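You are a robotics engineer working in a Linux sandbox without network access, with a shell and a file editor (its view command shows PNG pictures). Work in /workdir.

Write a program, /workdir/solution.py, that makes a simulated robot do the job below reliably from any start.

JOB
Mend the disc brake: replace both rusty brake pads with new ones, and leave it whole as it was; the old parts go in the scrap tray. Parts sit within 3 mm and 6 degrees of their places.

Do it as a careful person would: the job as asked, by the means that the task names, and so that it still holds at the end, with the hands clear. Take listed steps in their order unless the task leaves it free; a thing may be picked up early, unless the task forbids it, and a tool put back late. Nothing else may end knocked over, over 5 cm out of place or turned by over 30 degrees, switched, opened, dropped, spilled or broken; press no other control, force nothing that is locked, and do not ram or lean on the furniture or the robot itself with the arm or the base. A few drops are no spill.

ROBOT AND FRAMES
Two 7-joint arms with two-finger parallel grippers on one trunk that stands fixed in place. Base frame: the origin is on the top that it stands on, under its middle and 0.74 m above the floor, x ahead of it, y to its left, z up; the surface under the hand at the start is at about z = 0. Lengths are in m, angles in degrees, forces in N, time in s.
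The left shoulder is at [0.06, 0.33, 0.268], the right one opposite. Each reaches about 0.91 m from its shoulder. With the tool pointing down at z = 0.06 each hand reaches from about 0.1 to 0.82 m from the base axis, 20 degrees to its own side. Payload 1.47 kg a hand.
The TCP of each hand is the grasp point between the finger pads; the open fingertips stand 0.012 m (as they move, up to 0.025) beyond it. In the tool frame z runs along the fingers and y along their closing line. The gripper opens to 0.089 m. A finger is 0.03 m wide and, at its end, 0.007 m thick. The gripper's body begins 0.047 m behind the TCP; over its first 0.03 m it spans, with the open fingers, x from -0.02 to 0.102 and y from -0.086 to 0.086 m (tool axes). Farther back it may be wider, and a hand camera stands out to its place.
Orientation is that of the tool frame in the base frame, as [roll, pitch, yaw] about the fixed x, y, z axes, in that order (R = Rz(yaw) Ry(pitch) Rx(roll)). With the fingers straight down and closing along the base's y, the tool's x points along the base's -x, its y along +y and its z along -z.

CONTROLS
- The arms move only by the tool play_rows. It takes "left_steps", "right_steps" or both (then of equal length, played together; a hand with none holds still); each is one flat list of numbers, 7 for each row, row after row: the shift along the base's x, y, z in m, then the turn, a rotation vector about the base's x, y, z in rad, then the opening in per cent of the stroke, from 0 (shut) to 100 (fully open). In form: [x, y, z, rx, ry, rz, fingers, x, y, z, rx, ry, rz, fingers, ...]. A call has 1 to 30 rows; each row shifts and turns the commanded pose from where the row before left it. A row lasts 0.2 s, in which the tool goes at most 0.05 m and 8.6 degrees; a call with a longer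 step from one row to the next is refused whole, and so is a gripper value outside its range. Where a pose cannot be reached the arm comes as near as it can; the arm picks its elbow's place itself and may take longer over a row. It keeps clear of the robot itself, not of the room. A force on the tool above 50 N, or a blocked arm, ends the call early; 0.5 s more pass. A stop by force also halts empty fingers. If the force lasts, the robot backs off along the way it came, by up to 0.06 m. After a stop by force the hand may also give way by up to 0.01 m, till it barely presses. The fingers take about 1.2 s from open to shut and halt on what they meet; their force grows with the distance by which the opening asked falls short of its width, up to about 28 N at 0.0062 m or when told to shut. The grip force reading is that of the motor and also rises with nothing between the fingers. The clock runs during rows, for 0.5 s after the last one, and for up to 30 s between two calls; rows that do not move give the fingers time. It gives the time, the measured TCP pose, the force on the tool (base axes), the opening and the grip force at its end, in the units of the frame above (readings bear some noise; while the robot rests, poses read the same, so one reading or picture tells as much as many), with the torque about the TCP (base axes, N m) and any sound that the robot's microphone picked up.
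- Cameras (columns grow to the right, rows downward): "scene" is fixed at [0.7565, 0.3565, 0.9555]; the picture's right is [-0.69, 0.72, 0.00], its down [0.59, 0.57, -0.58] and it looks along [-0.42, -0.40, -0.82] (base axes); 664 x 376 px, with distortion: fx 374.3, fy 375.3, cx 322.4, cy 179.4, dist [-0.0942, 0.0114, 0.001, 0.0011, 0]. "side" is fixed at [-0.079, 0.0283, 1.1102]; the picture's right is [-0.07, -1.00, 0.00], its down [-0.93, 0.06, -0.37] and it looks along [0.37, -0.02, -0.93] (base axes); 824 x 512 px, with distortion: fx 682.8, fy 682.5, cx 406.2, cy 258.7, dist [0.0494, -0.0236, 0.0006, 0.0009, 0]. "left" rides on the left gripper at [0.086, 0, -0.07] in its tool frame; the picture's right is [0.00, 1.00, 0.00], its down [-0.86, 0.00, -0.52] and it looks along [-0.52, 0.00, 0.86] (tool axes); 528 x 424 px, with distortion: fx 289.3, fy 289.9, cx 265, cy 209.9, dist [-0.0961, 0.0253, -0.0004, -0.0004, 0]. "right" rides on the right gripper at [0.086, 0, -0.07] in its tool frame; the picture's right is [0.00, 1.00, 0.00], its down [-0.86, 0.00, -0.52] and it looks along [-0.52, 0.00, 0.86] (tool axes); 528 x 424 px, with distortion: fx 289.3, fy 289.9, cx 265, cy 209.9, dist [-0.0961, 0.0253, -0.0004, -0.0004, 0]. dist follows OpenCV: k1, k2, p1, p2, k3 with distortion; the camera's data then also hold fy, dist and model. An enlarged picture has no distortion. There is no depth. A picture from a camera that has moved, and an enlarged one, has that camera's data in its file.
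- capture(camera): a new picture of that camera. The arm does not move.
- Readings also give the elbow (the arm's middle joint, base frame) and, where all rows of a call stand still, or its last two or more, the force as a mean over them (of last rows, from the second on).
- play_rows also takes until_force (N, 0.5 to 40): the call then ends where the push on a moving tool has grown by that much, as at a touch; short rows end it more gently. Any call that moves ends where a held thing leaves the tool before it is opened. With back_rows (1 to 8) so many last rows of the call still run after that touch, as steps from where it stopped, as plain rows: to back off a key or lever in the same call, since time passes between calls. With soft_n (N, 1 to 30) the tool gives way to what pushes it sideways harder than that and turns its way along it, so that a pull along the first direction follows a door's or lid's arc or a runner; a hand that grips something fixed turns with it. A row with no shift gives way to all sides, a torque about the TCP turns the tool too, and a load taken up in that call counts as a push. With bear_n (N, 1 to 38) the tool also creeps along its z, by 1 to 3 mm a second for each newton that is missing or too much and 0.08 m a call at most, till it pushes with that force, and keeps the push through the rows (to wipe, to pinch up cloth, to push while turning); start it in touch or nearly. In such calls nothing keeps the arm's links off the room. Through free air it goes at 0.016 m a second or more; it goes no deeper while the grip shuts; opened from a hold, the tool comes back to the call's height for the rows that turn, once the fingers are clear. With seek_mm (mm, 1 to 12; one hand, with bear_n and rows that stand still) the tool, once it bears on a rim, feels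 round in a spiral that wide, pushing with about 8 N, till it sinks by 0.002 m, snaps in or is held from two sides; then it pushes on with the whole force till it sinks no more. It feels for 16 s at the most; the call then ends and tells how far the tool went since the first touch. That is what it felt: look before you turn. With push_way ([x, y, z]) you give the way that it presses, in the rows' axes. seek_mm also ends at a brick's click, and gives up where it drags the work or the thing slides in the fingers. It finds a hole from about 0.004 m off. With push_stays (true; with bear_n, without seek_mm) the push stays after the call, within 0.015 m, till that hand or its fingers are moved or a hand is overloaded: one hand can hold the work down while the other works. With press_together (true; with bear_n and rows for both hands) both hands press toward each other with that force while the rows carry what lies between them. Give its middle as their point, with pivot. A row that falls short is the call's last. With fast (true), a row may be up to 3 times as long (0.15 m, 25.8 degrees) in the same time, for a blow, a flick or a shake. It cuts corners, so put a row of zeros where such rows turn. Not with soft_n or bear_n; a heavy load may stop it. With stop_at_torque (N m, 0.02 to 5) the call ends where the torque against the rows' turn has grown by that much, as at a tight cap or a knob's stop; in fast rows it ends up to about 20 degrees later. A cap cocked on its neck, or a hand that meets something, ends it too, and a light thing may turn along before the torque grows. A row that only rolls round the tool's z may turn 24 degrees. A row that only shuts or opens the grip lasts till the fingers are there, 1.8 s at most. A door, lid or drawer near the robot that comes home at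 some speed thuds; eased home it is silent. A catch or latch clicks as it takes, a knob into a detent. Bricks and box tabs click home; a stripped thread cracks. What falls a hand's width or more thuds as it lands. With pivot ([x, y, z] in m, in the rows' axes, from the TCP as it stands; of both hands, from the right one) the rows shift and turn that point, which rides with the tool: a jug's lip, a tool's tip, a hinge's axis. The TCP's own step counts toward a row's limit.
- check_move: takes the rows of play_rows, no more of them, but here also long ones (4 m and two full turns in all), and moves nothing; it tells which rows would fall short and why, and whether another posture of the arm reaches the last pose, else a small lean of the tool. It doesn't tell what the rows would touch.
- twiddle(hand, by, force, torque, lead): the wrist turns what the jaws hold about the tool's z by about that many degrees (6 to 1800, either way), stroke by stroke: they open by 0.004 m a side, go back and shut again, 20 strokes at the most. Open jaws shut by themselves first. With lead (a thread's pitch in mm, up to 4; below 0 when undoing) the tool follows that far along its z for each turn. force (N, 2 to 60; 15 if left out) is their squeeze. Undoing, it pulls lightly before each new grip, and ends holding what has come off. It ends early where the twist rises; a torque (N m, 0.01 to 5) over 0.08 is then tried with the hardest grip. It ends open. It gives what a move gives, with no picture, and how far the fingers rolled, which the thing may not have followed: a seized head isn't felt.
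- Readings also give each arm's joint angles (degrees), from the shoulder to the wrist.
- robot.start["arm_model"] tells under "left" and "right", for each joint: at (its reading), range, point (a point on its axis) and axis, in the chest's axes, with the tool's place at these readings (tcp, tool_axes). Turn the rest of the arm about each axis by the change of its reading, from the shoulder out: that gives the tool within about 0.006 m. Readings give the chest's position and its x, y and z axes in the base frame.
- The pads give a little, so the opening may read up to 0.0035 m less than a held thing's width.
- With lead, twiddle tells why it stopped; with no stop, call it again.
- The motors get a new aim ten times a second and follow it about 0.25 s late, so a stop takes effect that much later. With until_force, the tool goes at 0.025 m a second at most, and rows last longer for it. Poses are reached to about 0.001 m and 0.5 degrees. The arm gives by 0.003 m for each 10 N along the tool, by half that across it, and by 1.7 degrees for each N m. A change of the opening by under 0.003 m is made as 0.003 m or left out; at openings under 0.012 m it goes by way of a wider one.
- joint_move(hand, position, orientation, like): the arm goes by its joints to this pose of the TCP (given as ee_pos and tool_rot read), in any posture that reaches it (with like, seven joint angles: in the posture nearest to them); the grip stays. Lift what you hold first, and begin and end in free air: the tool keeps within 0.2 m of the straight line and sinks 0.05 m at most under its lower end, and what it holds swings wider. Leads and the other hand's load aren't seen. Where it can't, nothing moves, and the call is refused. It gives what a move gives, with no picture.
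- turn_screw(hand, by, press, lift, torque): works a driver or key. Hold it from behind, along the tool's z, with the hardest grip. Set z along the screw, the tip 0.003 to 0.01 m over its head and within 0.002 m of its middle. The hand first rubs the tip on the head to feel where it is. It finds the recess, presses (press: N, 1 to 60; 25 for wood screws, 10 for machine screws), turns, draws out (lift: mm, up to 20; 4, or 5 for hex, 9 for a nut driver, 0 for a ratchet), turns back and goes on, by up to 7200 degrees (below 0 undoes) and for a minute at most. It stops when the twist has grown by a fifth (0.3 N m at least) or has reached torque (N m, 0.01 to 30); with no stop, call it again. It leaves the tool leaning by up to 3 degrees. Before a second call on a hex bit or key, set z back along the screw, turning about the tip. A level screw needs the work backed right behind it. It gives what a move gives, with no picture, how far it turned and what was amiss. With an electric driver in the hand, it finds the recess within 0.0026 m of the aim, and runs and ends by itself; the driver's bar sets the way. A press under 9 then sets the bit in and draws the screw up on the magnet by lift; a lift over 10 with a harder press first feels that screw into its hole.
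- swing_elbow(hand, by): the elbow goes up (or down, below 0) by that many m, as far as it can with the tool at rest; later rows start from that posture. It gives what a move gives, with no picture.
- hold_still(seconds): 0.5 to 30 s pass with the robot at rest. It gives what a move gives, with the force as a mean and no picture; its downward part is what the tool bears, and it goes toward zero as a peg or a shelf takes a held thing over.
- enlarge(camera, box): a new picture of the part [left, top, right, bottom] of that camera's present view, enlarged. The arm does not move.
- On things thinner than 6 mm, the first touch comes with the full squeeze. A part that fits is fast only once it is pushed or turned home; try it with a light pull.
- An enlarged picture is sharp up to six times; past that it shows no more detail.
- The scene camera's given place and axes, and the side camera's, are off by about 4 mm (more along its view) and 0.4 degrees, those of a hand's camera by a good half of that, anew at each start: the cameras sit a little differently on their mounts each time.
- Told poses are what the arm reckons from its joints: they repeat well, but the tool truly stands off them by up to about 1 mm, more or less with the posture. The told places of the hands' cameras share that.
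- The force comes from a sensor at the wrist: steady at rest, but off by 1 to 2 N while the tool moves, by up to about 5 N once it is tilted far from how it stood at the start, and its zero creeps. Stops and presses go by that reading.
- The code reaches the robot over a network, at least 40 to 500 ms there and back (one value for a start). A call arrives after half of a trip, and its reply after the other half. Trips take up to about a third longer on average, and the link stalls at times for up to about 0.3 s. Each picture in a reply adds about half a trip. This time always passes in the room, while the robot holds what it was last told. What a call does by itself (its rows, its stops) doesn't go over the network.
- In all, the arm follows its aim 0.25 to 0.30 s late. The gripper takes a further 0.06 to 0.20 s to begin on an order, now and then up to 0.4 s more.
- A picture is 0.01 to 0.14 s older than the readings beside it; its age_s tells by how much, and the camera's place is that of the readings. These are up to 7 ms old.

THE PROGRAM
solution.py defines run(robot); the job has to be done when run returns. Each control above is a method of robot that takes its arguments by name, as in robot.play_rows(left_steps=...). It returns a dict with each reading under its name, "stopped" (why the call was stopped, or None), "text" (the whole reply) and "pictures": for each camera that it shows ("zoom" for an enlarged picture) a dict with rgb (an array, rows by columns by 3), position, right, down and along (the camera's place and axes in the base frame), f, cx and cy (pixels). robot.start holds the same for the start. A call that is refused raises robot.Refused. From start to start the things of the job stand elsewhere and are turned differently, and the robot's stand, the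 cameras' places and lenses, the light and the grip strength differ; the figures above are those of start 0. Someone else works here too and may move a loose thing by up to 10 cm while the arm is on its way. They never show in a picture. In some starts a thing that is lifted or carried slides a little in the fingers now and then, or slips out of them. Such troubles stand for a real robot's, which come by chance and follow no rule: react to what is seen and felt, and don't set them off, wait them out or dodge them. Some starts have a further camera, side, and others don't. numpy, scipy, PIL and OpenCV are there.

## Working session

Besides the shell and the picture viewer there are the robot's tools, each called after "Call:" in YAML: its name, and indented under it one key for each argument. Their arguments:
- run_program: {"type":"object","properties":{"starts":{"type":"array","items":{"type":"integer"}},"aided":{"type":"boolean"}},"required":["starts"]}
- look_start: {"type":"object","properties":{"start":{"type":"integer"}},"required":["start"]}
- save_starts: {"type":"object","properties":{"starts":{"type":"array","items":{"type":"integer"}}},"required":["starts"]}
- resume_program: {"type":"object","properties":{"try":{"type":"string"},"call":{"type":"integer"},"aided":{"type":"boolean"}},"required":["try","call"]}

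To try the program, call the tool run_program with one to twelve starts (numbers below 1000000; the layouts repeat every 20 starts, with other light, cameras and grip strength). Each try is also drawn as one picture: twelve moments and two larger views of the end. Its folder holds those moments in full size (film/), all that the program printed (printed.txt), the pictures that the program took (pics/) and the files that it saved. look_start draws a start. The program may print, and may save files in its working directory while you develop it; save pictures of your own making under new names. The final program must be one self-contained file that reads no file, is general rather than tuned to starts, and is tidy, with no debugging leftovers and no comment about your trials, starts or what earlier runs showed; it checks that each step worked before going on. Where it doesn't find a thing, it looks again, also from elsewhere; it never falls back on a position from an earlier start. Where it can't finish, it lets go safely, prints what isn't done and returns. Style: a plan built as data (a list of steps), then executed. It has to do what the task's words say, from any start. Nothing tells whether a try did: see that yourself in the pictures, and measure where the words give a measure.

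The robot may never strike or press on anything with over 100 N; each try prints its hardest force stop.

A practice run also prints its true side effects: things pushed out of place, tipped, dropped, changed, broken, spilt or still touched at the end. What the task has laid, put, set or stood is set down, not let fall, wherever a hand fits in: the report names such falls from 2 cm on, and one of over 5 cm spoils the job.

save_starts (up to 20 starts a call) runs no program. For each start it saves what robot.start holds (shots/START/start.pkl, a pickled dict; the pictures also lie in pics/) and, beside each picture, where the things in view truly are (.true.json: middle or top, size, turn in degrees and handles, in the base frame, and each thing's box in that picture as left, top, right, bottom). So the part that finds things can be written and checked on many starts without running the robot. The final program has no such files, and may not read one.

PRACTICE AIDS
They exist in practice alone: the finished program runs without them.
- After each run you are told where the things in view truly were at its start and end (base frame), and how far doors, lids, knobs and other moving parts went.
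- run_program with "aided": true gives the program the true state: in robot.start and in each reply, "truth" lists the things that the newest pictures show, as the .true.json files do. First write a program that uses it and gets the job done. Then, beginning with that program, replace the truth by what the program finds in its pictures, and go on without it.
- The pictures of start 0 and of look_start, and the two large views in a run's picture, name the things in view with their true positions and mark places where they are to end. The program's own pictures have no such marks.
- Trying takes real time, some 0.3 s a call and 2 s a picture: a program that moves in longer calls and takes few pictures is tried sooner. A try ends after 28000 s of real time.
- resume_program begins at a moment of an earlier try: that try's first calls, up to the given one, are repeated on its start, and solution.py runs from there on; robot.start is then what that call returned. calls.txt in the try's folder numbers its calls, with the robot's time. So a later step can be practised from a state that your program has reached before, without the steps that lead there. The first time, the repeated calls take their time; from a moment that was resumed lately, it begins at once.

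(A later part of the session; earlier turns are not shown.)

```bash
cd /workdir && ls && wc -l src/*.py && cat build.py && cat ed.py && cat dbg.py && cat drop.py
```

```text
build.py
dbg.py
dev.py
drop.py
ed.py
geo.py
lg.sh
lib0.py
lst.py
mont.py
pics
runs
shots
solution.py
src
src_v1
src_v2
src_v3
src_v4
start0
t_a.py
t_b.py
t_c.py
t_f.py
t_g.py
t_h.py
t_h2.py
t_j.py
t_k.py
t_l.py
t_p.py
t_s.py
tr.py
v
x.py
   12 src/00_head.py
   56 src/10_geometry.py
  168 src/20_engine.py
  108 src/25_search.py
   39 src/30_models.py
  219 src/35_things.py
  284 src/40_hands.py
  422 src/50_steps.py
   97 src/60_plan.py
 1405 total
import glob,sys,re,base64
s=''.join(open(f).read() for f in sorted(glob.glob('/workdir/src/*.py')))
if 'final' in sys.argv:
    s=''.join(l for l in s.splitlines(True) if '#DBG' not in l)
else:
    s+=open('/workdir/dbg.py').read()
    for a in sys.argv[1:]:
        s+='\n'+(open(a).read() if a.endswith('.py') else 'RESUME=%r\n'%base64.b64encode(open(a,'rb').read()))
open('/workdir/solution.py','w').write(s)
compile(s,'solution.py','exec'); print(len(s.splitlines()),'lines')
def sub(f,a,b):
    s=open(f).read(); assert s.count(a)==1,(f,a,s.count(a)); open(f,'w').write(s.replace(a,b))
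def cut(f,a,b,new=''):
    s=open(f).read(); i=s.index(a); j=s.index(b,i); open(f,'w').write(s[:i]+new+s[j:])
G='src/10_geometry.py'; N='src/20_engine.py'; R='src/25_search.py'; M='src/30_models.py'
T='src/35_things.py'; H='src/40_hands.py'; S='src/50_steps.py'; P='src/60_plan.py'


import pickle as _pickle
np.set_printoptions(precision=4, suppress=True, linewidth=200)
def par(P):
    return np.r_[P[:3,3]*1000,Rotation.from_matrix(P[:3,:3]).as_euler('xyz',degrees=True)].round(1)
_state={'n':0,'t':0}
def log(*a): print(f"[{_state['n']} {_state['t']:.0f}s]",*a,flush=True)
class Spy:
    def __init__(s,r):
        s._r=r; s.start=dict(r.start); s.Refused=r.Refused
        if 'left_ee_pos' not in s.start: s.start.update(r.hold_still(seconds=0.5)); _state['extra']=1
        s.start.setdefault('arm_model',{'left':{'point':[[0.06,0.33,0]]},'right':{'point':[[0.06,-0.33,0]]}})
        s.last=s.start
    def __getattr__(s,name):
        f=getattr(s._r,name)
        def g(**kw):
            if name=='play_rows' and DROP:
                r=DROP(s,kw)
                if r: s.last=r; return r
            r=f(**kw); _state['n']+=1
            if 'clock' in r: s.last=r; _state['t']=r['clock']
            if r.get('stopped'): log('   STOP',r['stopped'][:110],[(r[h+'_ee_pos'],r[h+'_force'],r[h+'_gripper_width']) for h in('left','right') if h+'_steps' in kw])
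            if name in('capture','enlarge'):
                p=dict(list(r['pictures'].values())[0]); p['truth']=r.get('truth'); p['cam']=kw['camera']
                p['state']={k:v for k,v in s.last.items() if k not in('pictures','truth','text')}
                _pickle.dump(p,open('p%03d.pkl'%_state['n'],'wb'))
            return r
        return g
import base64 as _b64, io as _io
RESUME=None
LAST=99
DROP=None
def _things(): return {k:v for k,v in globals().items() if isinstance(v,(Thing,Part))}
def _dump(job):
    names={id(v):k for k,v in _things().items()}
    class P(_pickle.Pickler):
        def persistent_id(s,o):
            if id(o) in names and isinstance(o,(Thing,Part)): return names[id(o)]
            if o is job.left: return 'left'
            if o is job.right: return 'right'
            if o is job.seen: return 'seen'
            if isinstance(o,(Load,View,Grip)): return (type(o).__name__,{k:v for k,v in vars(o).items() if k!='rgb'})
    f=_io.BytesIO()
    P(f).dump(dict(seen=dict(job.seen),job=vars(job),hands=[{k:v for k,v in vars(h).items() if k not in('robot','readings','rest','lookouts')} for h in(job.left,job.right)]))
    return f.getvalue()
def mark(job,step):
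    log('==',step.what); _state['job']=job; _state['step']=step.what
    _pickle.dump((_state['n'],[i for i,s in enumerate(PLAN) if s is step][0],_dump(job)),open('state%03d.pkl'%_state['n'],'wb'))
def restore(job):
    if RESUME is None: return 0
    n,index,blob=_pickle.loads(_b64.b64decode(RESUME)); _state['n']=n+_state.get('extra',0)
    class U(_pickle.Unpickler):
        def persistent_load(s,p):
            if isinstance(p,tuple):
                o=object.__new__(globals()[p[0]]); vars(o).update(p[1]); return o
            return getattr(job,p) if p in('left','right','seen') else globals()[p]
    d=U(_io.BytesIO(blob)).load()
    job.seen.update(d['seen']); vars(job).update(d['job'])
    for h,v in zip((job.left,job.right),d['hands']): vars(h).update(v)
    return index
_print=print
def print(*a,**k):
    with open('log.txt','a') as f: _print(*a,file=f)
    if not str(a[0]).startswith('['): _print(*a,**k)
import random as _random
def _drop(spy,kw):
    job=_state.get('job'); step=_state.get('step')
    if job is None: return
    if 'rng' not in _state: _state['rng']=_random.Random(str(spy.start['left_ee_pos'])+SALT); _state['dropped']=set()
    rng=_state['rng']; side='left' if 'left_steps' in kw else 'right'; hand=getattr(job,side); key=side+'_steps'
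    if not hand.load or step in _state['dropped'] or not any(w in step for w in WHERE): return
    rows=np.array(kw[key]).reshape(-1,7)
    if rng.random()>RATE*(len(rows)+4): return
    _state['dropped'].add(step); k=rng.randrange(len(rows))
    rows=rows[:k+3].copy(); wide=min(100,100*(hand.load.grip.width+0.01)/STROKE); rows[k:,6]=wide
    def go(rows):
        _state['n']+=1; return spy._r.play_rows(**{key:[float(v) for v in np.ravel(rows)]})
    go(rows); go([[0]*6+[wide]]*2); r=dict(go([[0]*6+[0]]))
    log('DROPPED',hand.load.part.name,'at',r[side+'_ee_pos'],'width',r[side+'_gripper_width'])
    r['stopped']='the held thing left the tool'; return r
DROP=_drop; RATE=0.012; WHERE=('scrap','fit'); SALT='a'
LAST=[s.what for s in PLAN].index('fit the second new pad')
```

```bash
cd /workdir && cat src/00_head.py src/10_geometry.py src/20_engine.py
```

```text
"""Replaces both pads of the disc brake: pins out, rusty pads to the scrap tray, new pads in, pins back."""

from dataclasses import dataclass, field
from itertools import chain, product

import cv2
import numpy as np
from numpy.linalg import inv
from scipy.ndimage import map_coordinates
from scipy.spatial.transform import Rotation


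# ---------------------------------------------------------------- geometry

def pose(at=(0, 0, 0), yaw=0, pitch=0, roll=0):
    """A 4 x 4 placement; the angles are in degrees."""
    matrix = np.eye(4)
    matrix[:3, :3] = Rotation.from_euler("xyz", [roll, pitch, yaw], degrees=True).as_matrix()
    matrix[:3, 3] = at
    return matrix


def twist(values):
    """The placement for a shift and a rotation vector."""
    matrix = pose(values[:3])
    matrix[:3, :3] = Rotation.from_rotvec(values[3:]).as_matrix()
    return matrix


def shifted(placement, x=0, y=0, z=0):
    """The placement moved along the base's axes."""
    return pose((x, y, z)) @ placement


def carry(placement, points):
    return np.asarray(points, float) @ placement[:3, :3].T + placement[:3, 3]


def heading(direction):
    return np.degrees(np.arctan2(direction[1], direction[0]))


def wrap(angle, low=-180, period=360):
    return (angle - low) % period + low


def angle_between(first, second):
    return np.degrees(Rotation.from_matrix(first[:3, :3].T @ second[:3, :3]).magnitude())


def gap_between(first, second):
    return np.linalg.norm(first[:3, 3] - second[:3, 3])


def unit(vectors):
    return vectors / np.linalg.norm(vectors, axis=-1, keepdims=True)


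def grid(xs, ys, zs):
    return np.stack(np.meshgrid(xs, ys, zs), -1).reshape(-1, 3).astype(float)


def frame(half_x, half_y, z, spacing=0.015):
    """Points round a level rectangle."""
    xs, ys = (np.linspace(-half, half, round(2 * half / spacing) + 1) for half in (half_x, half_y))
    return np.concatenate([grid(xs, [-half_y, half_y], [z]), grid([-half_x, half_x], ys[1:-1], [z])])


# ---------------------------------------------------------------- pictures and model fitting

class View:
    """A picture and its camera, with the camera's own shift and colour cast taken out."""

    def __init__(self, picture, shift=(0, 0, 0), gain=(1, 1, 1)):
        self.axes = np.array([picture[name] for name in ("right", "down", "along")], float)
        self.origin = np.asarray(picture["position"], float) + np.asarray(shift) @ self.axes
        self.focal = np.array([picture["f"], picture.get("fy", picture["f"])], float)
        self.centre = np.array([picture["cx"], picture["cy"]], float)
        self.dist = np.asarray(picture.get("dist", np.zeros(5)), float)
        self.rgb = np.asarray(picture["rgb"], np.float32) * np.float32(gain) / 255
        self.size = np.array(self.rgb.shape[1::-1])

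    def project(self, points):
        local = (points - self.origin) @ self.axes.T
        depth = np.maximum(local[..., 2], 1e-3)
        x, y = (np.clip(local[..., i] / depth, -1.5, 1.5) for i in (0, 1))
        k1, k2, p1, p2, k3 = self.dist
        r2 = x * x + y * y
        radial = 1 + r2 * (k1 + r2 * (k2 + r2 * k3))
        bent = np.stack([x * radial + 2 * p1 * x * y + p2 * (r2 + 2 * x * x),
                         y * radial + 2 * p2 * x * y + p1 * (r2 + 2 * y * y)], -1)
        return bent * self.focal + self.centre

    def shows(self, pixels):
        return np.all((pixels > 2) & (pixels < self.size - 3), -1)


def sample(image, pixels):
    return map_coordinates(image, [pixels[..., 1], pixels[..., 0]], order=1, mode="nearest")


@dataclass
class Edges:
    """Points along a model's edges. `cue` weighs red, green and blue so that the body is the higher side."""
    at: np.ndarray
    along: np.ndarray
    out: np.ndarray
    cue: tuple
    faces: np.ndarray = None

    def seen_from(self, eye):
        """Which points count from this eye: the outline if their two faces are known, else all."""
        if self.faces is None:
            return np.ones(len(self.at), bool)
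        facing = np.einsum("nkj,nj->nk", self.faces, unit(eye - self.at)) > 0
        return facing[:, 0] != facing[:, 1]

    def placed(self, placement):
        turn = placement[:3, :3].T
        faces = None if self.faces is None else self.faces @ turn
        return Edges(carry(placement, self.at), self.along @ turn, self.out @ turn, self.cue, faces)

    def where(self, keep):
        keep = keep(*self.at.T)
        faces = None if self.faces is None else self.faces[keep]
        return Edges(self.at[keep], self.along[keep], self.out[keep], self.cue, faces)


def lines(segments, cue, spacing=0.002):
    """Edges from segments (start, end, outward direction) or (start, end, face normal, face normal)."""
    rows = []
    for start, end, *normals in segments:
        start, end = np.array(start, float), np.array(end, float)
        count = max(1, round(np.linalg.norm(end - start) / spacing))
        rows += [(start + (end - start) * (i + 0.5) / count, unit(end - start), np.sum(normals, 0), normals)
                 for i in range(count)]
    at, along, out, faces = (np.array(column, float) for column in zip(*rows))
    return Edges(at, along, unit(out), cue, faces if faces.shape[1] == 2 else None)


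def prism(outline, back, front, cue, spacing=0.002):
    """The edges of an anticlockwise (y, z) outline drawn out along x."""
    sides = [unit(np.array([0, b[1] - a[1], a[0] - b[0]])) for a, b in zip(outline, np.roll(outline, -1, 0))]
    segments = []
    for i, (a, b) in enumerate(zip(outline, np.roll(outline, -1, 0))):
        segments += [((back, *a), (back, *b), sides[i], (-1, 0, 0)),
                     ((front, *a), (front, *b), sides[i], (1, 0, 0))]
        if np.cross(sides[i - 1], sides[i])[0] > 0:
            segments.append(((back, *a), (front, *a), sides[i - 1], sides[i]))
    return lines(segments, cue, spacing)


def circle(radius, count=24):
    angles = np.arange(count) * 2 * np.pi / count
    return radius * np.stack([np.cos(angles), np.sin(angles)], 1)


def ring(radius, x, cue, facing=0):
    """A round edge about the x axis, whose body lies inside it and, if `facing`, behind it."""
    points = circle(radius, count=48)
    return lines([((x, *a), (x, *b), (facing, *unit(a + b))) for a, b in zip(points, np.roll(points, -1, 0))], cue)


def mirrored(half):
    """A whole anticlockwise outline from its +y half, listed from the bottom up."""
    return np.array(half + [(-y, z) for y, z in reversed(half)], float)


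def find_edges(view, edges, placement, reach):
    """Looks across each visible edge point, within `reach` m, for the step that its cue describes.

    Returns the points, their normals in the picture, the pixels found and the number of points tried.
    """
    world = edges.placed(placement)
    pixels = view.project(world.at)
    keep = world.seen_from(view.origin) & view.shows(pixels)
    at, pixels = world.at[keep], pixels[keep]
    tangent = unit(view.project(at + 1e-4 * world.along[keep]) - pixels + 1e-9)
    normal = tangent[:, ::-1] * [1, -1]
    normal *= np.where(np.sum((view.project(at + 1e-4 * world.out[keep]) - pixels) * normal, 1) < 0, -1, 1)[:, None]
    span = max(2.5, reach * view.focal[0] / np.linalg.norm(world.at.mean(0) - view.origin))
    offsets = np.arange(-np.ceil(span) - 2, np.ceil(span) + 2.1, 0.5)
    image = cv2.GaussianBlur(view.rgb @ np.float32(edges.cue), (0, 0), 0.7)
    across = pixels[:, None] + offsets[None, :, None] * normal[:, None]
    profile = sum(sample(image, across + slide * tangent[:, None]) for slide in (-1, 0, 1)) / 3
    drop, offsets = profile[:, :-4] - profile[:, 4:], offsets[2:-2]
    peak = (drop[:, 1:-1] >= drop[:, :-2]) & (drop[:, 1:-1] > drop[:, 2:])
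    merit = np.where(peak, drop[:, 1:-1], 0) * np.exp(-0.5 * (offsets[1:-1] / span) ** 2)
    rows, best = np.arange(len(at)), merit.argmax(1) + 1
    low, top, high = (drop[rows, best + i] for i in (-1, 0, 1))
    offset = offsets[best] + 0.25 * (high - low) / np.maximum(2 * top - low - high, 1e-6)
    good = (merit[rows, best - 1] > 0) & (top > 0.035)
    return edges.at[keep][good], normal[good], (pixels + offset[:, None] * normal)[good], len(at)


def fit(model, views, guess, freedom, reaches=(0.006, 0.004, 0.002, 0.001, 0.001)):
    """Moves a model until its edges lie on the pictures' edges.

    `freedom` is how far it may be expected to move from the guess, along (m) and about (degrees) its own
    axes. Returns the placement and the share of the edge points that the pictures bear out.
    """
    scale = np.concatenate([freedom[:3], np.radians(freedom[3:])])
    values, support = np.zeros(6), 0.0
    for reach in reaches:
        found = [(view, *find_edges(view, edges, guess @ twist(values * scale), reach))
                 for view in views for edges in model]
        tried = sum(entry[4] for entry in found)

        def misses(trial):
            placement = guess @ twist(trial * scale)
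            return np.concatenate([np.sum((view.project(carry(placement, at)) - pixels) * normal, 1)
                                   for view, at, normal, pixels, _ in found])

        for _ in range(4):
            miss = misses(values)
            if len(miss) < 12:
                return guess, 0.0
            slope = np.stack([(misses(values + 0.01 * step) - miss) / 0.01 for step in np.eye(6)], 1)
            spread = max(0.6, 1.5 * np.median(np.abs(miss)))
            weight = min(1, 200 / len(miss)) / spread ** 2 / (1 + (miss / spread) ** 2 / 2) ** 2
            values = values - np.linalg.solve(slope.T @ (slope * weight[:, None]) + np.eye(6),
                                              slope.T @ (weight * miss) + values)
        support = np.sum(np.abs(misses(values)) < 1.5) / tried
    return guess @ twist(values * scale), support


def best_fit(model, view, guesses, freedom, enough=0.9):
    """The best fit from any of the guesses, which are tried in turn until one is good enough."""
    best = (None, -1.0)
    for guess in guesses:
        best = max(best, fit(model, [view], guess, freedom), key=lambda entry: entry[1])
        if best[1] >= enough:
            break
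    return best
```

```bash
cd /workdir && cat src/25_search.py src/30_models.py
```

```text
def ramp(values, low, high):
    return np.clip((values - low) / (high - low), 0, 1)


def hue_mask(view, hue, width, saturation):
    h, s, v = cv2.split(cv2.cvtColor(cv2.GaussianBlur(view.rgb, (0, 0), 0.7), cv2.COLOR_RGB2HSV))
    return (ramp(np.abs(wrap(h - hue)), width + 4, width - 4) * ramp(s, saturation - 0.1, saturation + 0.1)
            * ramp(v, 0.05, 0.1))


def red(view):
    return hue_mask(view, -3, 15, 0.3)


def green(view):
    return hue_mask(view, 140, 35, 0.35)


def rusty(view):
    return hue_mask(view, 24, 10, 0.45)


def yellow(view):
    return hue_mask(view, 50, 14, 0.45)


def tray_yellow(view):
    """Yellow, with what may hide the tray (dark fingers, a rusty pad) counted as half."""
    hidden = np.maximum(rusty(view), ramp(view.rgb.max(2), 0.3, 0.2))
    return np.maximum(yellow(view), 0.5 * hidden)


def brass(view):
    return hue_mask(view, 47, 15, 0.3)


def contrast(view):
    grey = cv2.GaussianBlur(view.rgb.mean(2), (0, 0), 0.7)
    window = np.ones((3, 3), np.uint8)
    high, low = cv2.dilate(grey, window), cv2.erode(grey, window)
    return ramp((high - low) / (high + 0.15), 0.05, 0.16)


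@dataclass
class Pattern:
    """How a thing looks. Each layer is (mask, weight, points); `anchor` is a point on the first layer's colour."""
    layers: list
    anchor: tuple
    step: float

    def looks(self, views, point):
        """Each view with its masks, blurred to suit the pattern's step at that point."""
        looks = []
        for view in views:
            blur = max(0.7, 0.4 * self.step * view.focal[0] / np.linalg.norm(view.origin - point))
            looks.append((view, {mask: cv2.GaussianBlur(mask(view), (0, 0), blur) for mask, _, _ in self.layers}))
        return looks

    def scores(self, looks, placement, shifts=np.zeros((1, 3))):
        """How well the pictures agree with the placement at each of the shifts: 1 at best, 0 for nothing."""
        total = 0
        for (view, masks), (mask, weight, points) in product(looks, self.layers):
            pixels = view.project(carry(placement, points) + shifts[:, None])
            total = total + weight * np.where(view.shows(pixels), sample(masks[mask], pixels), 0.3).mean(1)
        return total / len(looks)

    def polish(self, looks, placement, axes):
        """Climbs the score by ever smaller shifts along (0 to 2) and turns about (3 to 5) the base's axes."""
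        moves = np.diag([self.step] * 3 + [min(0.15, 20 * self.step)] * 3)[axes]
        score = self.scores(looks, placement)[0]
        for size in (1, 1, 1, 0.5, 0.5, 0.5, 0.25, 0.25, 0.125):
            for move in np.concatenate([moves, -moves]) * size:
                middle = pose(carry(placement, self.anchor))
                trial = middle @ twist(move) @ inv(middle) @ placement
                trial_score = self.scores(looks, trial)[0]
                if trial_score > score:
                    placement, score = trial, trial_score
        return placement, score

    def search(self, views, turns, heights, near, radius, count):
        """The best placements, with their scores, for any of the turns and any of the anchor's heights.

        Given one height, the thing stays level; given more, it is free to settle any way up.
        """
        span = np.arange(-radius, radius, self.step)
        spots = grid(span + near[0], span + near[1], heights)
        looks = self.looks(views, (near[0], near[1], np.mean(heights)))
        for view, masks in looks:
            pixels = view.project(spots)
            spots = spots[view.shows(pixels) & (sample(masks[self.layers[0][0]], pixels) > 0.3)]
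        if not len(spots):
            return []
        turns = [shifted(turn, *-carry(turn, self.anchor)) for turn in turns]
        table = np.array([self.scores(looks, turn, spots) for turn in turns])
        found = []
        while len(found) < count and table.max() > 0:
            turn, spot = np.unravel_index(table.argmax(), table.shape)
            axes = [0, 1, 5] if len(heights) == 1 else list(range(6))
            found.append(self.polish(looks, shifted(turns[turn], *spots[spot]), axes))
            table[:, np.linalg.norm(spots - spots[spot], axis=1) < 0.013] = 0
        return sorted(found, key=lambda entry: -entry[1])


def share(view, colour, points):
    """How much of a colour the view has at the points."""
    return sample(colour(view), view.project(points)).mean()


# ---------------------------------------------------------------- the things, in their own frames

DARK = (-0.33, -0.33, -0.33)
GREEN = (-0.7, 1, -0.3)
BRASS = (0, 1, -1)
RUST_ON_YELLOW = (0.6, -1, 0.3)

TOOL_DOWN = pose(roll=180, yaw=180)
CAMERA_ON_TOOL = pose((0.086, 0, -0.07), yaw=90, roll=-31.15)
OPEN_FINGERS = [lines([segment for side in (-1, 1) for segment in (
    ((0.0115, side * 0.04435, 0.0115), (-0.0105, side * 0.04435, 0.0115), (0, -side, 1)),
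    ((-0.0142, side * 0.04435, 0.0076), (-0.0142, side * 0.04435, -0.0194), (-1, -side, 0)),
    ((0.0135, side * 0.047, 0.0134), (0.0135, side * 0.051, 0.0134), (0, 0, 1)),
    ((0.0155, side * 0.0517, 0.0106), (0.0155, side * 0.0517, -0.0014), (0, side, 0)),
    ((0.0155, side * 0.0526, -0.0054), (0.0155, side * 0.0526, -0.0214), (0, side, 0)))], DARK, 0.001)]


def tool_at(at, yaw=0, pitch=0):
    """The tool pointing down, then leaned and turned. At yaw 0 its camera is on the -x side."""
    return pose(at, yaw, pitch) @ TOOL_DOWN


def tool_yaw(tool):
    return heading(tool[:3, 1]) - 90


def on_tool(picture):
    """A hand camera's picture, placed in the tool's frame."""
    right, down, along = CAMERA_ON_TOOL[:3, :3].T
    return dict(picture, position=CAMERA_ON_TOOL[:3, 3], right=right, down=down, along=along)


def camera_shift(pictures):
    """How far a hand's camera sits from its told place, in its own axes, judged by the open fingers."""
    fingers, support = fit(OPEN_FINGERS, [View(on_tool(picture)) for picture in pictures], pose(),
                           (0.003, 0.003, 0.003, 0, 0, 0), (0.006, 0.005, 0.003, 0.001, 0.001))
    return -fingers[:3, 3] @ CAMERA_ON_TOOL[:3, :3], support
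```

```bash
cd /workdir && cat src/35_things.py
```

```text
# The brake: origin on the bench under the caliper, x along the pins away from their heads.
CALIPER_TOP = 0.162
CALIPER_OUTLINE = mirrored([(0.040, 0.083), (0.0657, 0.0734), (0.0779, 0.1029), (0.0779, 0.1374),
                            (0.0587, 0.1572), (0.040, CALIPER_TOP)])
CALIPER_EDGES = [
    prism(CALIPER_OUTLINE, -0.0399, 0.0399, (1, -1, 0), 0.003).where(
        lambda x, y, z: np.where(z > 0.1565, abs(y) > 0.02, (abs(y) > 0.042) & (x < 0.02))),
    lines([((end * 0.026, side * 0.019, CALIPER_TOP), (end * 0.026, side * 0.038, CALIPER_TOP), (-end, 0, 0))
           for end in (-1, 1) for side in (-1, 1)]
          + [((-0.018, side * 0.0403, CALIPER_TOP), (0.018, side * 0.0403, CALIPER_TOP), (0, -side, 0))
             for side in (-1, 1)], (0.6, 0.2, 0.2))]
CALIPER_LOOK = Pattern([
    (red, 1, np.concatenate([grid([-0.036, -0.012, 0.012, 0.036], [-0.048, 0.048], [0.159]),
                             grid([-0.036, -0.012, 0.012, 0.036], [-0.073, 0.073], [0.141]),
                             grid([-0.033, 0.033], [-0.03, 0.03], [CALIPER_TOP])])),
    (red, -1, np.concatenate([grid([0.047], np.linspace(-0.06, 0.06, 7), [CALIPER_TOP]),
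                              grid([-0.03, -0.01, 0.01, 0.03], [-0.085, 0.085], [0.14])]))],
    (-0.036, 0.048, 0.159), 0.005)

# A pad: origin in the middle of its plate's foot, x toward its lining, z toward its tab.
PAD_WIDTH, TAB_WIDTH, TAB_MIDDLE = 0.0796, 0.028, 0.088
PAD_OUTLINE = mirrored([(0.0368, 0), (0.0398, 0.003), (0.0398, 0.0585), (0.0358, 0.0625), (0.017, 0.0625),
                        (0.0138, 0.0655), (0.0138, 0.1095), (0.0098, 0.1135)])
LINING_OUTLINE = mirrored([(0.0335, 0.002), (0.036, 0.0045), (0.036, 0.037), (0.020, 0.0425), (0.001, 0.0435)])
PAD_FACE = np.concatenate([grid([0], [-0.036, -0.02, -0.007, 0.007, 0.02, 0.036], [0.058]),
                           grid([0], [-0.01, 0.01], np.linspace(0.068, 0.108, 5))])
PAD_SURROUND = np.concatenate([grid([0], [-0.036, -0.028, 0.028, 0.036], [0.072]),
                               grid([0], [-0.02, 0.02], np.linspace(0.075, 0.11, 4)),
                               grid([0], [-0.046, 0.046], [0.035, 0.047, 0.058]), grid([0], [-0.008, 0.008], [0.122])])
PAD_POINTS = grid([-0.0025, 0.0125], [-0.04, -0.02, 0, 0.02, 0.04], [0, 0.02, 0.04, 0.062])
TAB_ROOT = grid([-0.0025, 0.0025], [-0.009, 0, 0.009], [0.072, 0.078, 0.084])
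RACK_PITCH = 0.076
PAD_BACK = grid([-0.0025], [-0.025, -0.012, 0.012, 0.025], [0.026, 0.034])


def pad_edges(cue, lining_shows=False, lowest=0, held=False):
    """A pad's outline above `lowest`, less what its lining or the fingers on its tab hide."""
    plate = prism(PAD_OUTLINE, -0.0025, 0.0025, cue).where(
        lambda x, y, z: (z >= max(lowest, 0.03 * lining_shows)) & ~(held & (z > 0.072) & (z < 0.113)))
    lining = prism(LINING_OUTLINE, 0.0025, 0.0125, DARK).where(lambda x, y, z: (z < 0.025) & (z >= lowest))
    return [plate, lining] if lining_shows and len(lining.at) else [plate]


def pad_pattern(colour, step=0.004):
    return Pattern([(colour, 1, PAD_FACE), (colour, -1, PAD_SURROUND)], (0, 0, 0.09), step)


# A pin: origin in the middle of its head's end, x toward its tip.
PIN_LENGTH, HEAD_LENGTH, HEAD_WIDTH, SHANK_WIDTH = 0.105, 0.024, 0.014, 0.0055
PIN_POINTS = np.concatenate([grid([0, HEAD_LENGTH], [0], [-0.007]), grid(np.linspace(0.04, PIN_LENGTH, 6), [0], [-0.003])])
PIN_LOOK = Pattern([
    (brass, 0.6, grid(np.linspace(0.003, 0.021, 4), [-0.004, 0, 0.004], [0])),
    (brass, -0.8, np.concatenate([grid(np.linspace(0.002, 0.022, 4), [-0.0105, 0.0105], [0]),
                                  grid([-0.007, 0.031], [-0.005, 0.005], [0])])),
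    (contrast, 0.4, grid(np.linspace(0.03, 0.1, 12), [-0.0015, 0.0015], [0])),
    (contrast, -0.2, grid(np.linspace(0.035, 0.1, 8), [-0.007, 0.007], [0]))],
    (0.012, 0, 0), 0.002)
HEAD_EDGES = [prism(circle(0.0068), 0.0006, HEAD_LENGTH, BRASS, 0.0012)]
GRIPPED_HEAD_EDGES = [ring(0.006, 0, BRASS).where(lambda x, y, z: z < 0.0045),
                      ring(0.007, HEAD_LENGTH, BRASS, 1).where(lambda x, y, z: z > 0.003)]

# The tray: origin on the bench under its middle, x along it.
FLOOR = 0.004
TRAY_LOOK = Pattern([
    (tray_yellow, 1, np.concatenate([frame(0.103, 0.06, 0.04), frame(0.06, 0.03, FLOOR, 0.03)])),
    (yellow, -1, frame(0.118, 0.076, 0.035))], (0, 0, FLOOR), 0.008)


def walls(half_x, half_y, height, thickness):
    """The floor and walls of an open box, each as its lowest and highest corner."""
    x, y = half_x - thickness, half_y - thickness
    return [((-x, -y, 0), (x, y, FLOOR)),
            ((-half_x, -half_y, 0), (-x, half_y, height)), ((x, -half_y, 0), (half_x, half_y, height)),
            ((-half_x, -half_y, 0), (half_x, -y, height)), ((-half_x, y, 0), (half_x, half_y, height))]


BRAKE_BOXES = [((-0.07, -0.15, 0), (0.085, 0.15, 0.01)), ((-0.011, -0.132, 0), (0.011, 0.132, 0.1)),
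               ((-0.042, -0.08, 0.07), (0.042, 0.08, CALIPER_TOP)), ((-0.065, -0.04, 0.085), (0.061, 0.04, 0.158)),
               ((-0.04, -0.06, 0), (0.085, 0.06, 0.085)), ((-0.135, -0.038, 0.13), (-0.04, 0.038, 0.158))]


@dataclass(eq=False)
class Thing:
    """Something that stands on the bench. `boxes` is the room that it takes up.

    It is looked for by its pattern, in its stance turned by any of the yaws; if it looks alike when turned half
    round, it is found with its x toward `facing`. `vantage` is the tool's pose for a close look at the point `aim`.
    """
    name: str
    boxes: list = ()
    pattern: Pattern = None
    enough: float = 1
    stance: np.ndarray = field(default_factory=pose)
    yaws: range = range(0, 180, 5)
    facing: float = None
    vantage: np.ndarray = None
    aim: tuple = (0, 0, 0)
    zoom: float = 1

    def faced(self, placement):
        backward = self.facing is not None and abs(wrap(heading(placement[:3, 0]) - self.facing)) > 90
        return placement @ pose(yaw=180 * backward)

    def find(self, view, near, radius, slack=0.0, count=4):
        turns, height = [pose(yaw=yaw) @ self.stance for yaw in self.yaws], carry(self.stance, self.pattern.anchor)[2]
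        found = []
        for placement, score in self.pattern.search([view], turns, [height], near, radius, count):
            if all(gap_between(placement, other) > 0.012 for other in found) and score > self.enough - slack - 0.1:  #DBG
                log("   find", self.name, par(placement), round(score, 2))  #DBG
            if score > self.enough - slack and all(gap_between(placement, other) > 0.012 for other in found):
                found.append(self.faced(placement))
        return found


BRAKE = Thing("the brake", BRAKE_BOXES, CALIPER_LOOK, 0.55, yaws=range(-42, 43, 6),
              vantage=tool_at((-0.05, 0, 0.3)), aim=(-0.05, 0, 0.15), zoom=1.5)
TRAY = Thing("the scrap tray", walls(0.11, 0.0675, 0.045, 0.005), TRAY_LOOK, 0.62, facing=-90,
             vantage=tool_at((0.035, 0, 0.15), pitch=25))
RACKED_PAD = Thing("a new pad", (), pad_pattern(green), 0.88, pose((0, 0, 0.01)), facing=180,
                   vantage=tool_at((0, 0, 0.185), pitch=-20), aim=(0, 0, 0.07), zoom=1.4)
LYING_PIN = Thing("a pin", (), PIN_LOOK, 0.72, pose((0, 0, 0.01), pitch=3), range(0, 360, 5))
RACK = Thing("the pad holder", [((-0.066, -0.066, 0), (0.066, 0.066, 0.006)), ((-0.05, -0.05, 0), (0.05, 0.05, 0.028))])
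TABS = Thing("the tabs over the caliper", [((-0.026, -0.014, CALIPER_TOP), (0.026, 0.014, 0.21))])


def clearance(seen, points, ignoring=()):
    """The least distance from the points to the things seen; below 0 inside one of them."""
    least = np.inf
    for thing, placement in seen.items():
        local = carry(inv(placement), points)
        for low, high in () if thing in ignoring else thing.boxes:
            beyond = np.maximum(low - local, local - high)
            least = min(least, (np.linalg.norm(np.maximum(beyond, 0), axis=1) + np.minimum(beyond.max(1), 0)).min())
    return least


# ---------------------------------------------------------------- the parts and the ways to grip them

STROKE = 0.089
GRIP_DEPTH = 0.013


def fingertips(opening):
    """How far the fingers reach beyond the TCP."""
    return 0.0245 - 0.0125 * (opening / STROKE) ** 2


@dataclass(eq=False)
class Grip:
    """The tool's pose in a part's frame, the part's width there, and how much wider the fingers open for it.

    The fingers may go `deeper` where there is room. A `makeshift` grip only serves to shift the part.
    """
    tool: np.ndarray
    width: float
    play: float
    deeper: float = 0
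    makeshift: bool = False


def tab_grip(pitch, turned=False):
    """A grip on a pad's tab, with the camera on the side of the pad's back, or of its lining if `turned`."""
    return Grip(tool_at((0, 0, TAB_MIDDLE), 180 * turned, pitch) @ pose((0, 0, -GRIP_DEPTH)), TAB_WIDTH, 0.016)


def tip_grip(at, yaw, pitch, width, play, deeper, makeshift):
    """A grip with the lowest part of the fingertips at a point of the part."""
    corner = 0.011 * np.sign(pitch) * (abs(pitch) < 60)
    return Grip(tool_at(at, yaw, pitch) @ pose((corner, 0, -fingertips(width))), width, play, deeper, makeshift)


PULL_GRIPS = {turned: tab_grip(-35, turned) for turned in (False, True)}
HEAD_GRIP = Grip(tool_at((0.005, 0, 0.013)), HEAD_WIDTH, 0.016)
FALLEN_PIN_GRIPS = [tip_grip((0.005, 0, -0.003), 0, 0, HEAD_WIDTH, 0.01, 0.007, False)] + [
    tip_grip(at, yaw + flip, pitch, width, 0.008, 0.005, True)
    for (at, yaw, width), flip, pitch in product((((0.012, 0, -0.003), 0, HEAD_WIDTH), ((0.05, 0, 0), 0, SHANK_WIDTH),
                                                  ((0.088, 0, 0.001), 0, SHANK_WIDTH)), (0, 180), (0, -15, -30, 15, 30))
] + [tip_grip((0.012, y, 0.004), yaw, pitch, HEAD_LENGTH, 0.01, 0.003, True)
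     for (y, pitch), yaw in product(((0.011, 0), (-0.011, 0), (0, -15), (0, -30), (0, 15), (0, 30)), (90, -90))]
FALLEN_PAD_GRIPS = [
    Grip(tool_at((0, 0, z), flip, pitch) @ pose((0, 0, -fingertips(width))), width, play, 0.012, width > TAB_WIDTH)
    for (z, width, play), flip, pitch in product(((TAB_MIDDLE, TAB_WIDTH, 0.016), (0.03, PAD_WIDTH, 0.009)),
                                                 (0, 180), range(-135, 136, 15))]


@dataclass(eq=False)
class Part:
    """Something that is carried, with points over its body, and how to find and grip it should it fall.

    `glimpse` shows where it may lie, to within `reach`; `pattern` is then tried there, in views enlarged by `zoom`,
    in all of the `turns` and `heights`.
    """
    name: str
    colour: callable
    points: np.ndarray
    glimpse: Thing
    reach: float
    zoom: float
    pattern: Pattern
    enough: float
    turns: list
    heights: np.ndarray
    grips: list


def pad_part(name, colour):
    patch = Pattern([(colour, 1, grid([-0.007, 0.007], [-0.007, 0.007], [0]))], (0, 0, 0), 0.008)
    turns = [pose(yaw=way, pitch=tilt) @ pose(yaw=yaw, pitch=90) for tilt, ways in ((0, 1), (25, 6), (50, 10), (75, 12))
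             for way in np.arange(ways) * 360 / ways for yaw in range(0, 360, 15)]
    return Part(name, colour, PAD_POINTS, Thing(name, (), patch, 0.7, pose((0, 0, 0.02)), range(1)), 0.07, 1.2,
                pad_pattern(colour, 0.007), 0.6, turns, np.arange(0.005, 0.25, 0.02), FALLEN_PAD_GRIPS)


RUSTY_PAD, NEW_PAD = pad_part("a rusty pad", rusty), pad_part("a new pad", green)
PIN = Part("a pin", brass, PIN_POINTS, LYING_PIN, 0.02, 2.4, PIN_LOOK, 0.6,
           [pose(yaw=yaw, pitch=pitch) for yaw, pitch in product(range(0, 360, 5), (3, 15, -10))],
           np.arange(0.007, 0.04, 0.006), FALLEN_PIN_GRIPS)
```

```bash
cd /workdir && cat src/40_hands.py
```

```text
# ---------------------------------------------------------------- the hands

WRIST = (0, 0, -0.247)
LOWEST_PASSAGE = 0.135
APPROACH = pose((0, 0, -0.04))


def hand_points(opening):
    """Points over the fingers, the gripper's body, its camera and the wrist, in the tool's frame."""
    inner, tip, across = opening / 2, fingertips(opening), np.linspace(-0.015, 0.015, 5)
    rounds = [np.insert(circle(0.05, 12), 2, z, 1) for z in np.arange(-0.09, -0.3, -0.03)]
    return np.concatenate([
        grid([-0.011, 0, 0.011], np.outer([-1, 1], inner + np.array([0, 0.0035, 0.007])), [tip]),
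        grid(across, np.outer([-1, 1], inner + np.array([0, 0.004, 0.008])), [tip - 0.005, tip - 0.014]),
        grid(across, [-inner - 0.012, inner + 0.012], [tip - 0.025]),
        grid([-0.015, 0.015], [-inner - 0.025, inner + 0.025], [tip - 0.045]),
        grid([-0.02, 0.02], np.linspace(-1, 1, 7) * (0.05 + 0.4 * opening), [-0.047, -0.07]),
        grid([0.05, 0.075, 0.102], [-0.025, 0, 0.025], [-0.047, -0.07, -0.1]), *rounds])


def way_between(start, end, stride, spin=None, sweep=8):
    """The tool's poses along a straight way, on which it turns about the vertical by `spin` degrees."""
    spin = wrap(tool_yaw(end) - tool_yaw(start)) if spin is None else spin
    lean = Rotation.from_matrix((inv(pose(yaw=spin) @ start) @ end)[:3, :3]).as_rotvec()
    count = 1 + int(max(gap_between(start, end) / stride, (abs(spin) + np.degrees(np.linalg.norm(lean))) / sweep))
    turn, shift = shifted(start, *-start[:3, 3]), (end - start)[:3, 3]
    return [pose(start[:3, 3] + shift * part, spin * part) @ turn @ twist((0, 0, 0, *lean * part))
            for part in np.linspace(0, 1, count + 1)]


def rows_along(way):
    return [(*(after - before)[:3, 3], *Rotation.from_matrix((after @ inv(before))[:3, :3]).as_rotvec())
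            for before, after in zip(way, way[1:])]


class Trouble(Exception):
    """A step did not work out; it may be tried again."""


class NotFound(Trouble):
    """A thing was looked for from all the lookouts in vain."""


@dataclass
class Load:
    """The part that a hand holds, its grip on it, and where the part sits in the tool's frame."""
    part: Part
    grip: Grip
    placement: np.ndarray


class Hand:
    """One arm with its gripper and its camera."""

    def __init__(self, robot, side, seen):
        self.robot, self.side, self.seen = robot, side, seen
        self.outward = 1 if side == "left" else -1
        self.readings = robot.start
        self.shoulder = np.add(robot.start["chest position"], robot.start["arm_model"][side]["point"][0])
        self.opening = 100
        self.load, self.left_at = None, None
        self.lens, self.shift, self.gain = None, np.zeros(3), np.ones(3)
        self.rest = tool_at((0.28, 0.46 * self.outward, 0.42), 50 * self.outward, 10)
        self.lookouts = [tool_at((x, y * self.outward, z), yaw * self.outward, pitch) for x, y, z, yaw, pitch in (
            (0.32, 0.22, 0.4, 0, 20), (0.36, 0.36, 0.36, 20, 20), (0.33, 0.04, 0.36, 0, 15),
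            (0.36, 0.25, 0.36, 90, 20), (0.3, 0.2, 0.36, 0, 35), (0.5, 0.2, 0.38, 0, 20),
            (0.5, -0.05, 0.38, 0, 20), (0.3, -0.12, 0.36, 0, 20))]

    @property
    def tool(self):
        roll, pitch, yaw = self.readings[f"{self.side}_tool_rot"]
        return pose(self.readings[f"{self.side}_ee_pos"], yaw, pitch, roll)

    @property
    def width(self):
        return self.readings[f"{self.side}_gripper_width"]

    @property
    def force(self):
        return np.array(self.readings[f"{self.side}_force"], float)

    @property
    def held(self):
        return self.tool @ self.load.placement

    def holding_at(self, placement):
        """The tool's pose that brings the load to a placement."""
        return placement @ inv(self.load.placement)

    def points(self):
        """Points over the hand and its load, in the tool's frame."""
        load = [carry(self.load.placement, self.load.part.points)] if self.load else []
        return np.concatenate([hand_points(self.width), *load])

    # -- moving

    def steps(self, rows):
        return {f"{self.side}_steps": [float(value) for row in rows for value in (*row, self.opening)]}

    def play(self, rows, **options):
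        """Plays the rows and tells whether they all ran. Raises Trouble if the load got lost."""
        for first in range(0, len(rows), 30):
            before = self.tool
            self.readings = self.robot.play_rows(**self.steps(rows[first:first + 30]), **options)
            stopped = self.readings["stopped"]
            if self.load and stopped:
                self.readings = self.robot.hold_still(seconds=0.5)
            if self.load and self.width < 0.6 * self.load.grip.width:
                log("LOST", self.load.part.name, par(self.held), stopped)  #DBG
                part, last = self.load.part, (self.tool if stopped else before) @ self.load.placement
                self.load, self.left_at = None, carry(last, part.points.mean(0))
                raise Trouble(f"{part.name} slipped out of the fingers")
            if stopped:
                return False
        return True

    def rows_to(self, target, stride, spin=None):
        return rows_along(way_between(self.tool, target, stride, spin))

    def move(self, target, stride=0.04, spin=None):
        """Goes to a pose along a way that should be free."""
        if not self.play(self.rows_to(target, stride, spin)):
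            raise Trouble(f"the {self.side} arm was stopped: {self.readings['stopped']}")
        if gap_between(self.tool, target) > 0.015 or angle_between(self.tool, target) > 5:
            log("short", par(target), par(self.tool), self.readings[f"{self.side}_joint angles"])  #DBG
            raise Trouble(f"the {self.side} arm fell short of its aim")

    def settle(self, target):
        """Goes to a nearby pose and takes up what is left over."""
        for _ in range(3):
            self.move(target, 0.02)
            if gap_between(self.tool, target) < 0.0005 and angle_between(self.tool, target) < 0.3:
                return

    def feel(self, target, force, stride=0.005):
        """Goes slowly to a pose; False if a touch ended the move before."""
        return self.play(self.rows_to(target, stride), until_force=force)

    def bearing(self, tool):
        return heading(carry(tool, WRIST) - self.shoulder)

    def wound(self, tool, least=-5):
        """How far the last joint stands from its one end, in degrees, with the tool at a pose."""
        return wrap(self.outward * (tool_yaw(tool) - self.bearing(tool)), least)

    def route(self, target):
        """The legs, as (pose, spin), up, across and down to a pose: no higher than need be, and turning the way
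        that the wrist allows."""
        winding = self.wound(target) - self.wound(self.tool, self.readings[f"{self.side}_joint angles"][6])
        spin = self.bearing(target) - self.bearing(self.tool) + self.outward * winding
        if gap_between(self.tool, target) < 0.03 and angle_between(self.tool, target) + abs(spin) < 20:
            return [(target, spin)]
        floor = LOWEST_PASSAGE if BRAKE in self.seen else 0.23
        for height in np.arange(0.165, 0.37, 0.02):
            start, end = (shifted(tool, z=max(0, height - tool[2, 3])) for tool in (self.tool, target))
            points = np.concatenate([carry(tool, self.points()) for tool in way_between(start, end, 0.015, spin)])
            if points[:, 2].min() > floor and clearance(self.seen, points) > 0.02:
                break
        rise, sink = gap_between(self.tool, start) > 0.003, gap_between(end, target) > 0.003
        return [(start, 0)] * int(rise) + [(end, spin)] + [(target, 0)] * int(sink)

    def travel(self, target):
        for tool, spin in self.route(target):
            self.move(tool, spin=spin)

    def reaches(self, target):
        way = [self.tool]
        for tool, spin in self.route(target):
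            way += way_between(way[-1], tool, 0.1, spin, 30)[1:]
        return "every row is in reach" in self.robot.check_move(**self.steps(rows_along(way)[:30]))["text"]

    # -- gripping

    def open(self, width=STROKE):
        self.load, self.opening = None, 100 * min(1, width / STROKE)
        self.play([np.zeros(6)])

    def let_go(self):
        """Opens the fingers a little and rises clear."""
        self.left_at = carry(self.held, self.load.part.points.mean(0))
        self.open(self.load.grip.width + self.load.grip.play)
        self.move(shifted(self.tool, z=0.045), 0.015)

    def pick(self, part, placement, grip):
        """Feels its way round a part from nearby and grips it."""
        target, opening = placement @ grip.tool, min(STROKE, grip.width + grip.play)
        self.open(opening)
        self.settle(target @ APPROACH)
        if not self.feel(target @ pose((0, 0, grip.deeper)), 5, 0.003):
            log("touched", par(inv(target) @ self.tool))  #DBG
            if (inv(target) @ self.tool)[2, 3] < -0.002:
                self.move(target @ APPROACH, 0.01)
                raise Trouble(f"the fingers met something on their way to {part.name}")
            self.move(self.tool @ pose((0, 0, fingertips(opening) - fingertips(grip.width) - 0.0007)))
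        elif not grip.deeper:
            self.settle(target)
        self.open(0)
        if abs(self.width - grip.width) > 0.003:
            log("gripped width", self.width)  #DBG
            self.open(max(grip.width, self.width) + grip.play)
            self.move(target @ APPROACH, 0.01)
            raise Trouble(f"the fingers did not get hold of {part.name}")
        self.load = Load(part, grip, inv(self.tool) @ placement)

    # -- looking

    def picture(self, point=None, zoom=1):
        if zoom == 1:
            return self.robot.capture(camera=self.side)["pictures"][self.side]
        half = self.lens.size / zoom / 2
        middle = np.clip(self.lens.project(carry(inv(self.tool), point)), half, self.lens.size - half)
        box = [int(value) for value in (*(middle - half), *(middle + half))]
        return self.robot.enlarge(camera=self.side, box=box)["pictures"]["zoom"]

    def look(self, point=None, zoom=1):
        return View(self.picture(point, zoom), self.shift, self.gain)

    def calibrate(self):
        """Learns the camera's shift from its own open fingers and its colour cast from the grey bench."""
        self.open()
        pictures = []
        for lookout in self.lookouts:
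            self.travel(lookout)
            pictures.append(self.picture())
            self.shift, support = camera_shift(pictures[-2:])
            log("calibration", self.side, self.shift * 1e3, support)  #DBG
            if support > 0.8:
                grey = np.median(pictures[0]["rgb"][:250].reshape(-1, 3), 0)
                self.lens, self.gain = View(on_tool(pictures[0])), grey.mean() / grey
                return
        raise Trouble(f"the {self.side} camera does not show its own fingers clearly")

    def overhead(self, point, aside=0.0):
        """The tool's pose, high above everything, with its camera over a point or `aside` of it."""
        yaw = heading(np.subtract(point, self.shoulder)) + 40 * self.outward
        return pose((point[0], point[1], 0), yaw) @ tool_at((0.05, aside, 0.31), pitch=22)

    def sightings(self, thing, first=(), count=2):
        """Likely places of a thing, from one lookout after another."""
        for lookout in chain(first, self.lookouts):
            if self.reaches(lookout):
                self.travel(lookout)
                yield from thing.find(self.look(), lookout[:3, 3], 0.4, 0.18, 2 * count)[:count]

    def locate(self, thing):
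        """Brings the hand to its close look at a thing; returns the thing's placement and that view."""
        for place in chain([self.seen[thing]] if thing in self.seen else [], self.sightings(thing)):
            for _ in range(3):
                vantage = pose(place[:3, 3] * [1, 1, 0], heading(place[:3, 0])) @ thing.vantage
                while clearance(self.seen, carry(vantage, self.points())) < 0.015 and vantage[2, 3] < 0.35:
                    vantage = shifted(vantage, z=0.02)
                self.travel(vantage)
                view = self.look(carry(place, thing.aim), thing.zoom)
                found = thing.find(view, place[:3, 3], 0.15)
                if not found:
                    break
                before, place = place, found[0]
                self.seen[thing] = place
                if gap_between(before, place) < 0.02 and angle_between(before, place) < 15:
                    return place, view
        raise NotFound(f"{thing.name} was not found")

    def find_fallen(self, part, wanted):
        """Looks for a part wherever it may have fallen, till two views agree on a placement that is wanted."""
        tried = []
        for glimpse in self.sightings(part.glimpse, [] if self.left_at is None else [self.overhead(self.left_at)], 20):
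            spot = carry(glimpse, part.glimpse.pattern.anchor)
            vantages = [self.overhead(spot, aside) for aside in (-0.06, 0.06)]
            if any(np.linalg.norm(spot - other) < part.reach for other in tried) or not all(map(self.reaches, vantages)):
                continue
            tried.append(spot)
            views = []
            for vantage in vantages:
                self.travel(vantage)
                views.append(self.look(spot, part.zoom))
            for placement, score in part.pattern.search(views, part.turns, part.heights, spot, 1.7 * part.reach, 20):
                log("   fallen", part.name, par(placement), round(score, 2))  #DBG
                if score < part.enough:
                    break
                if wanted(placement):
                    return placement, views[-1]
        raise NotFound(f"{part.name} was not found")
```

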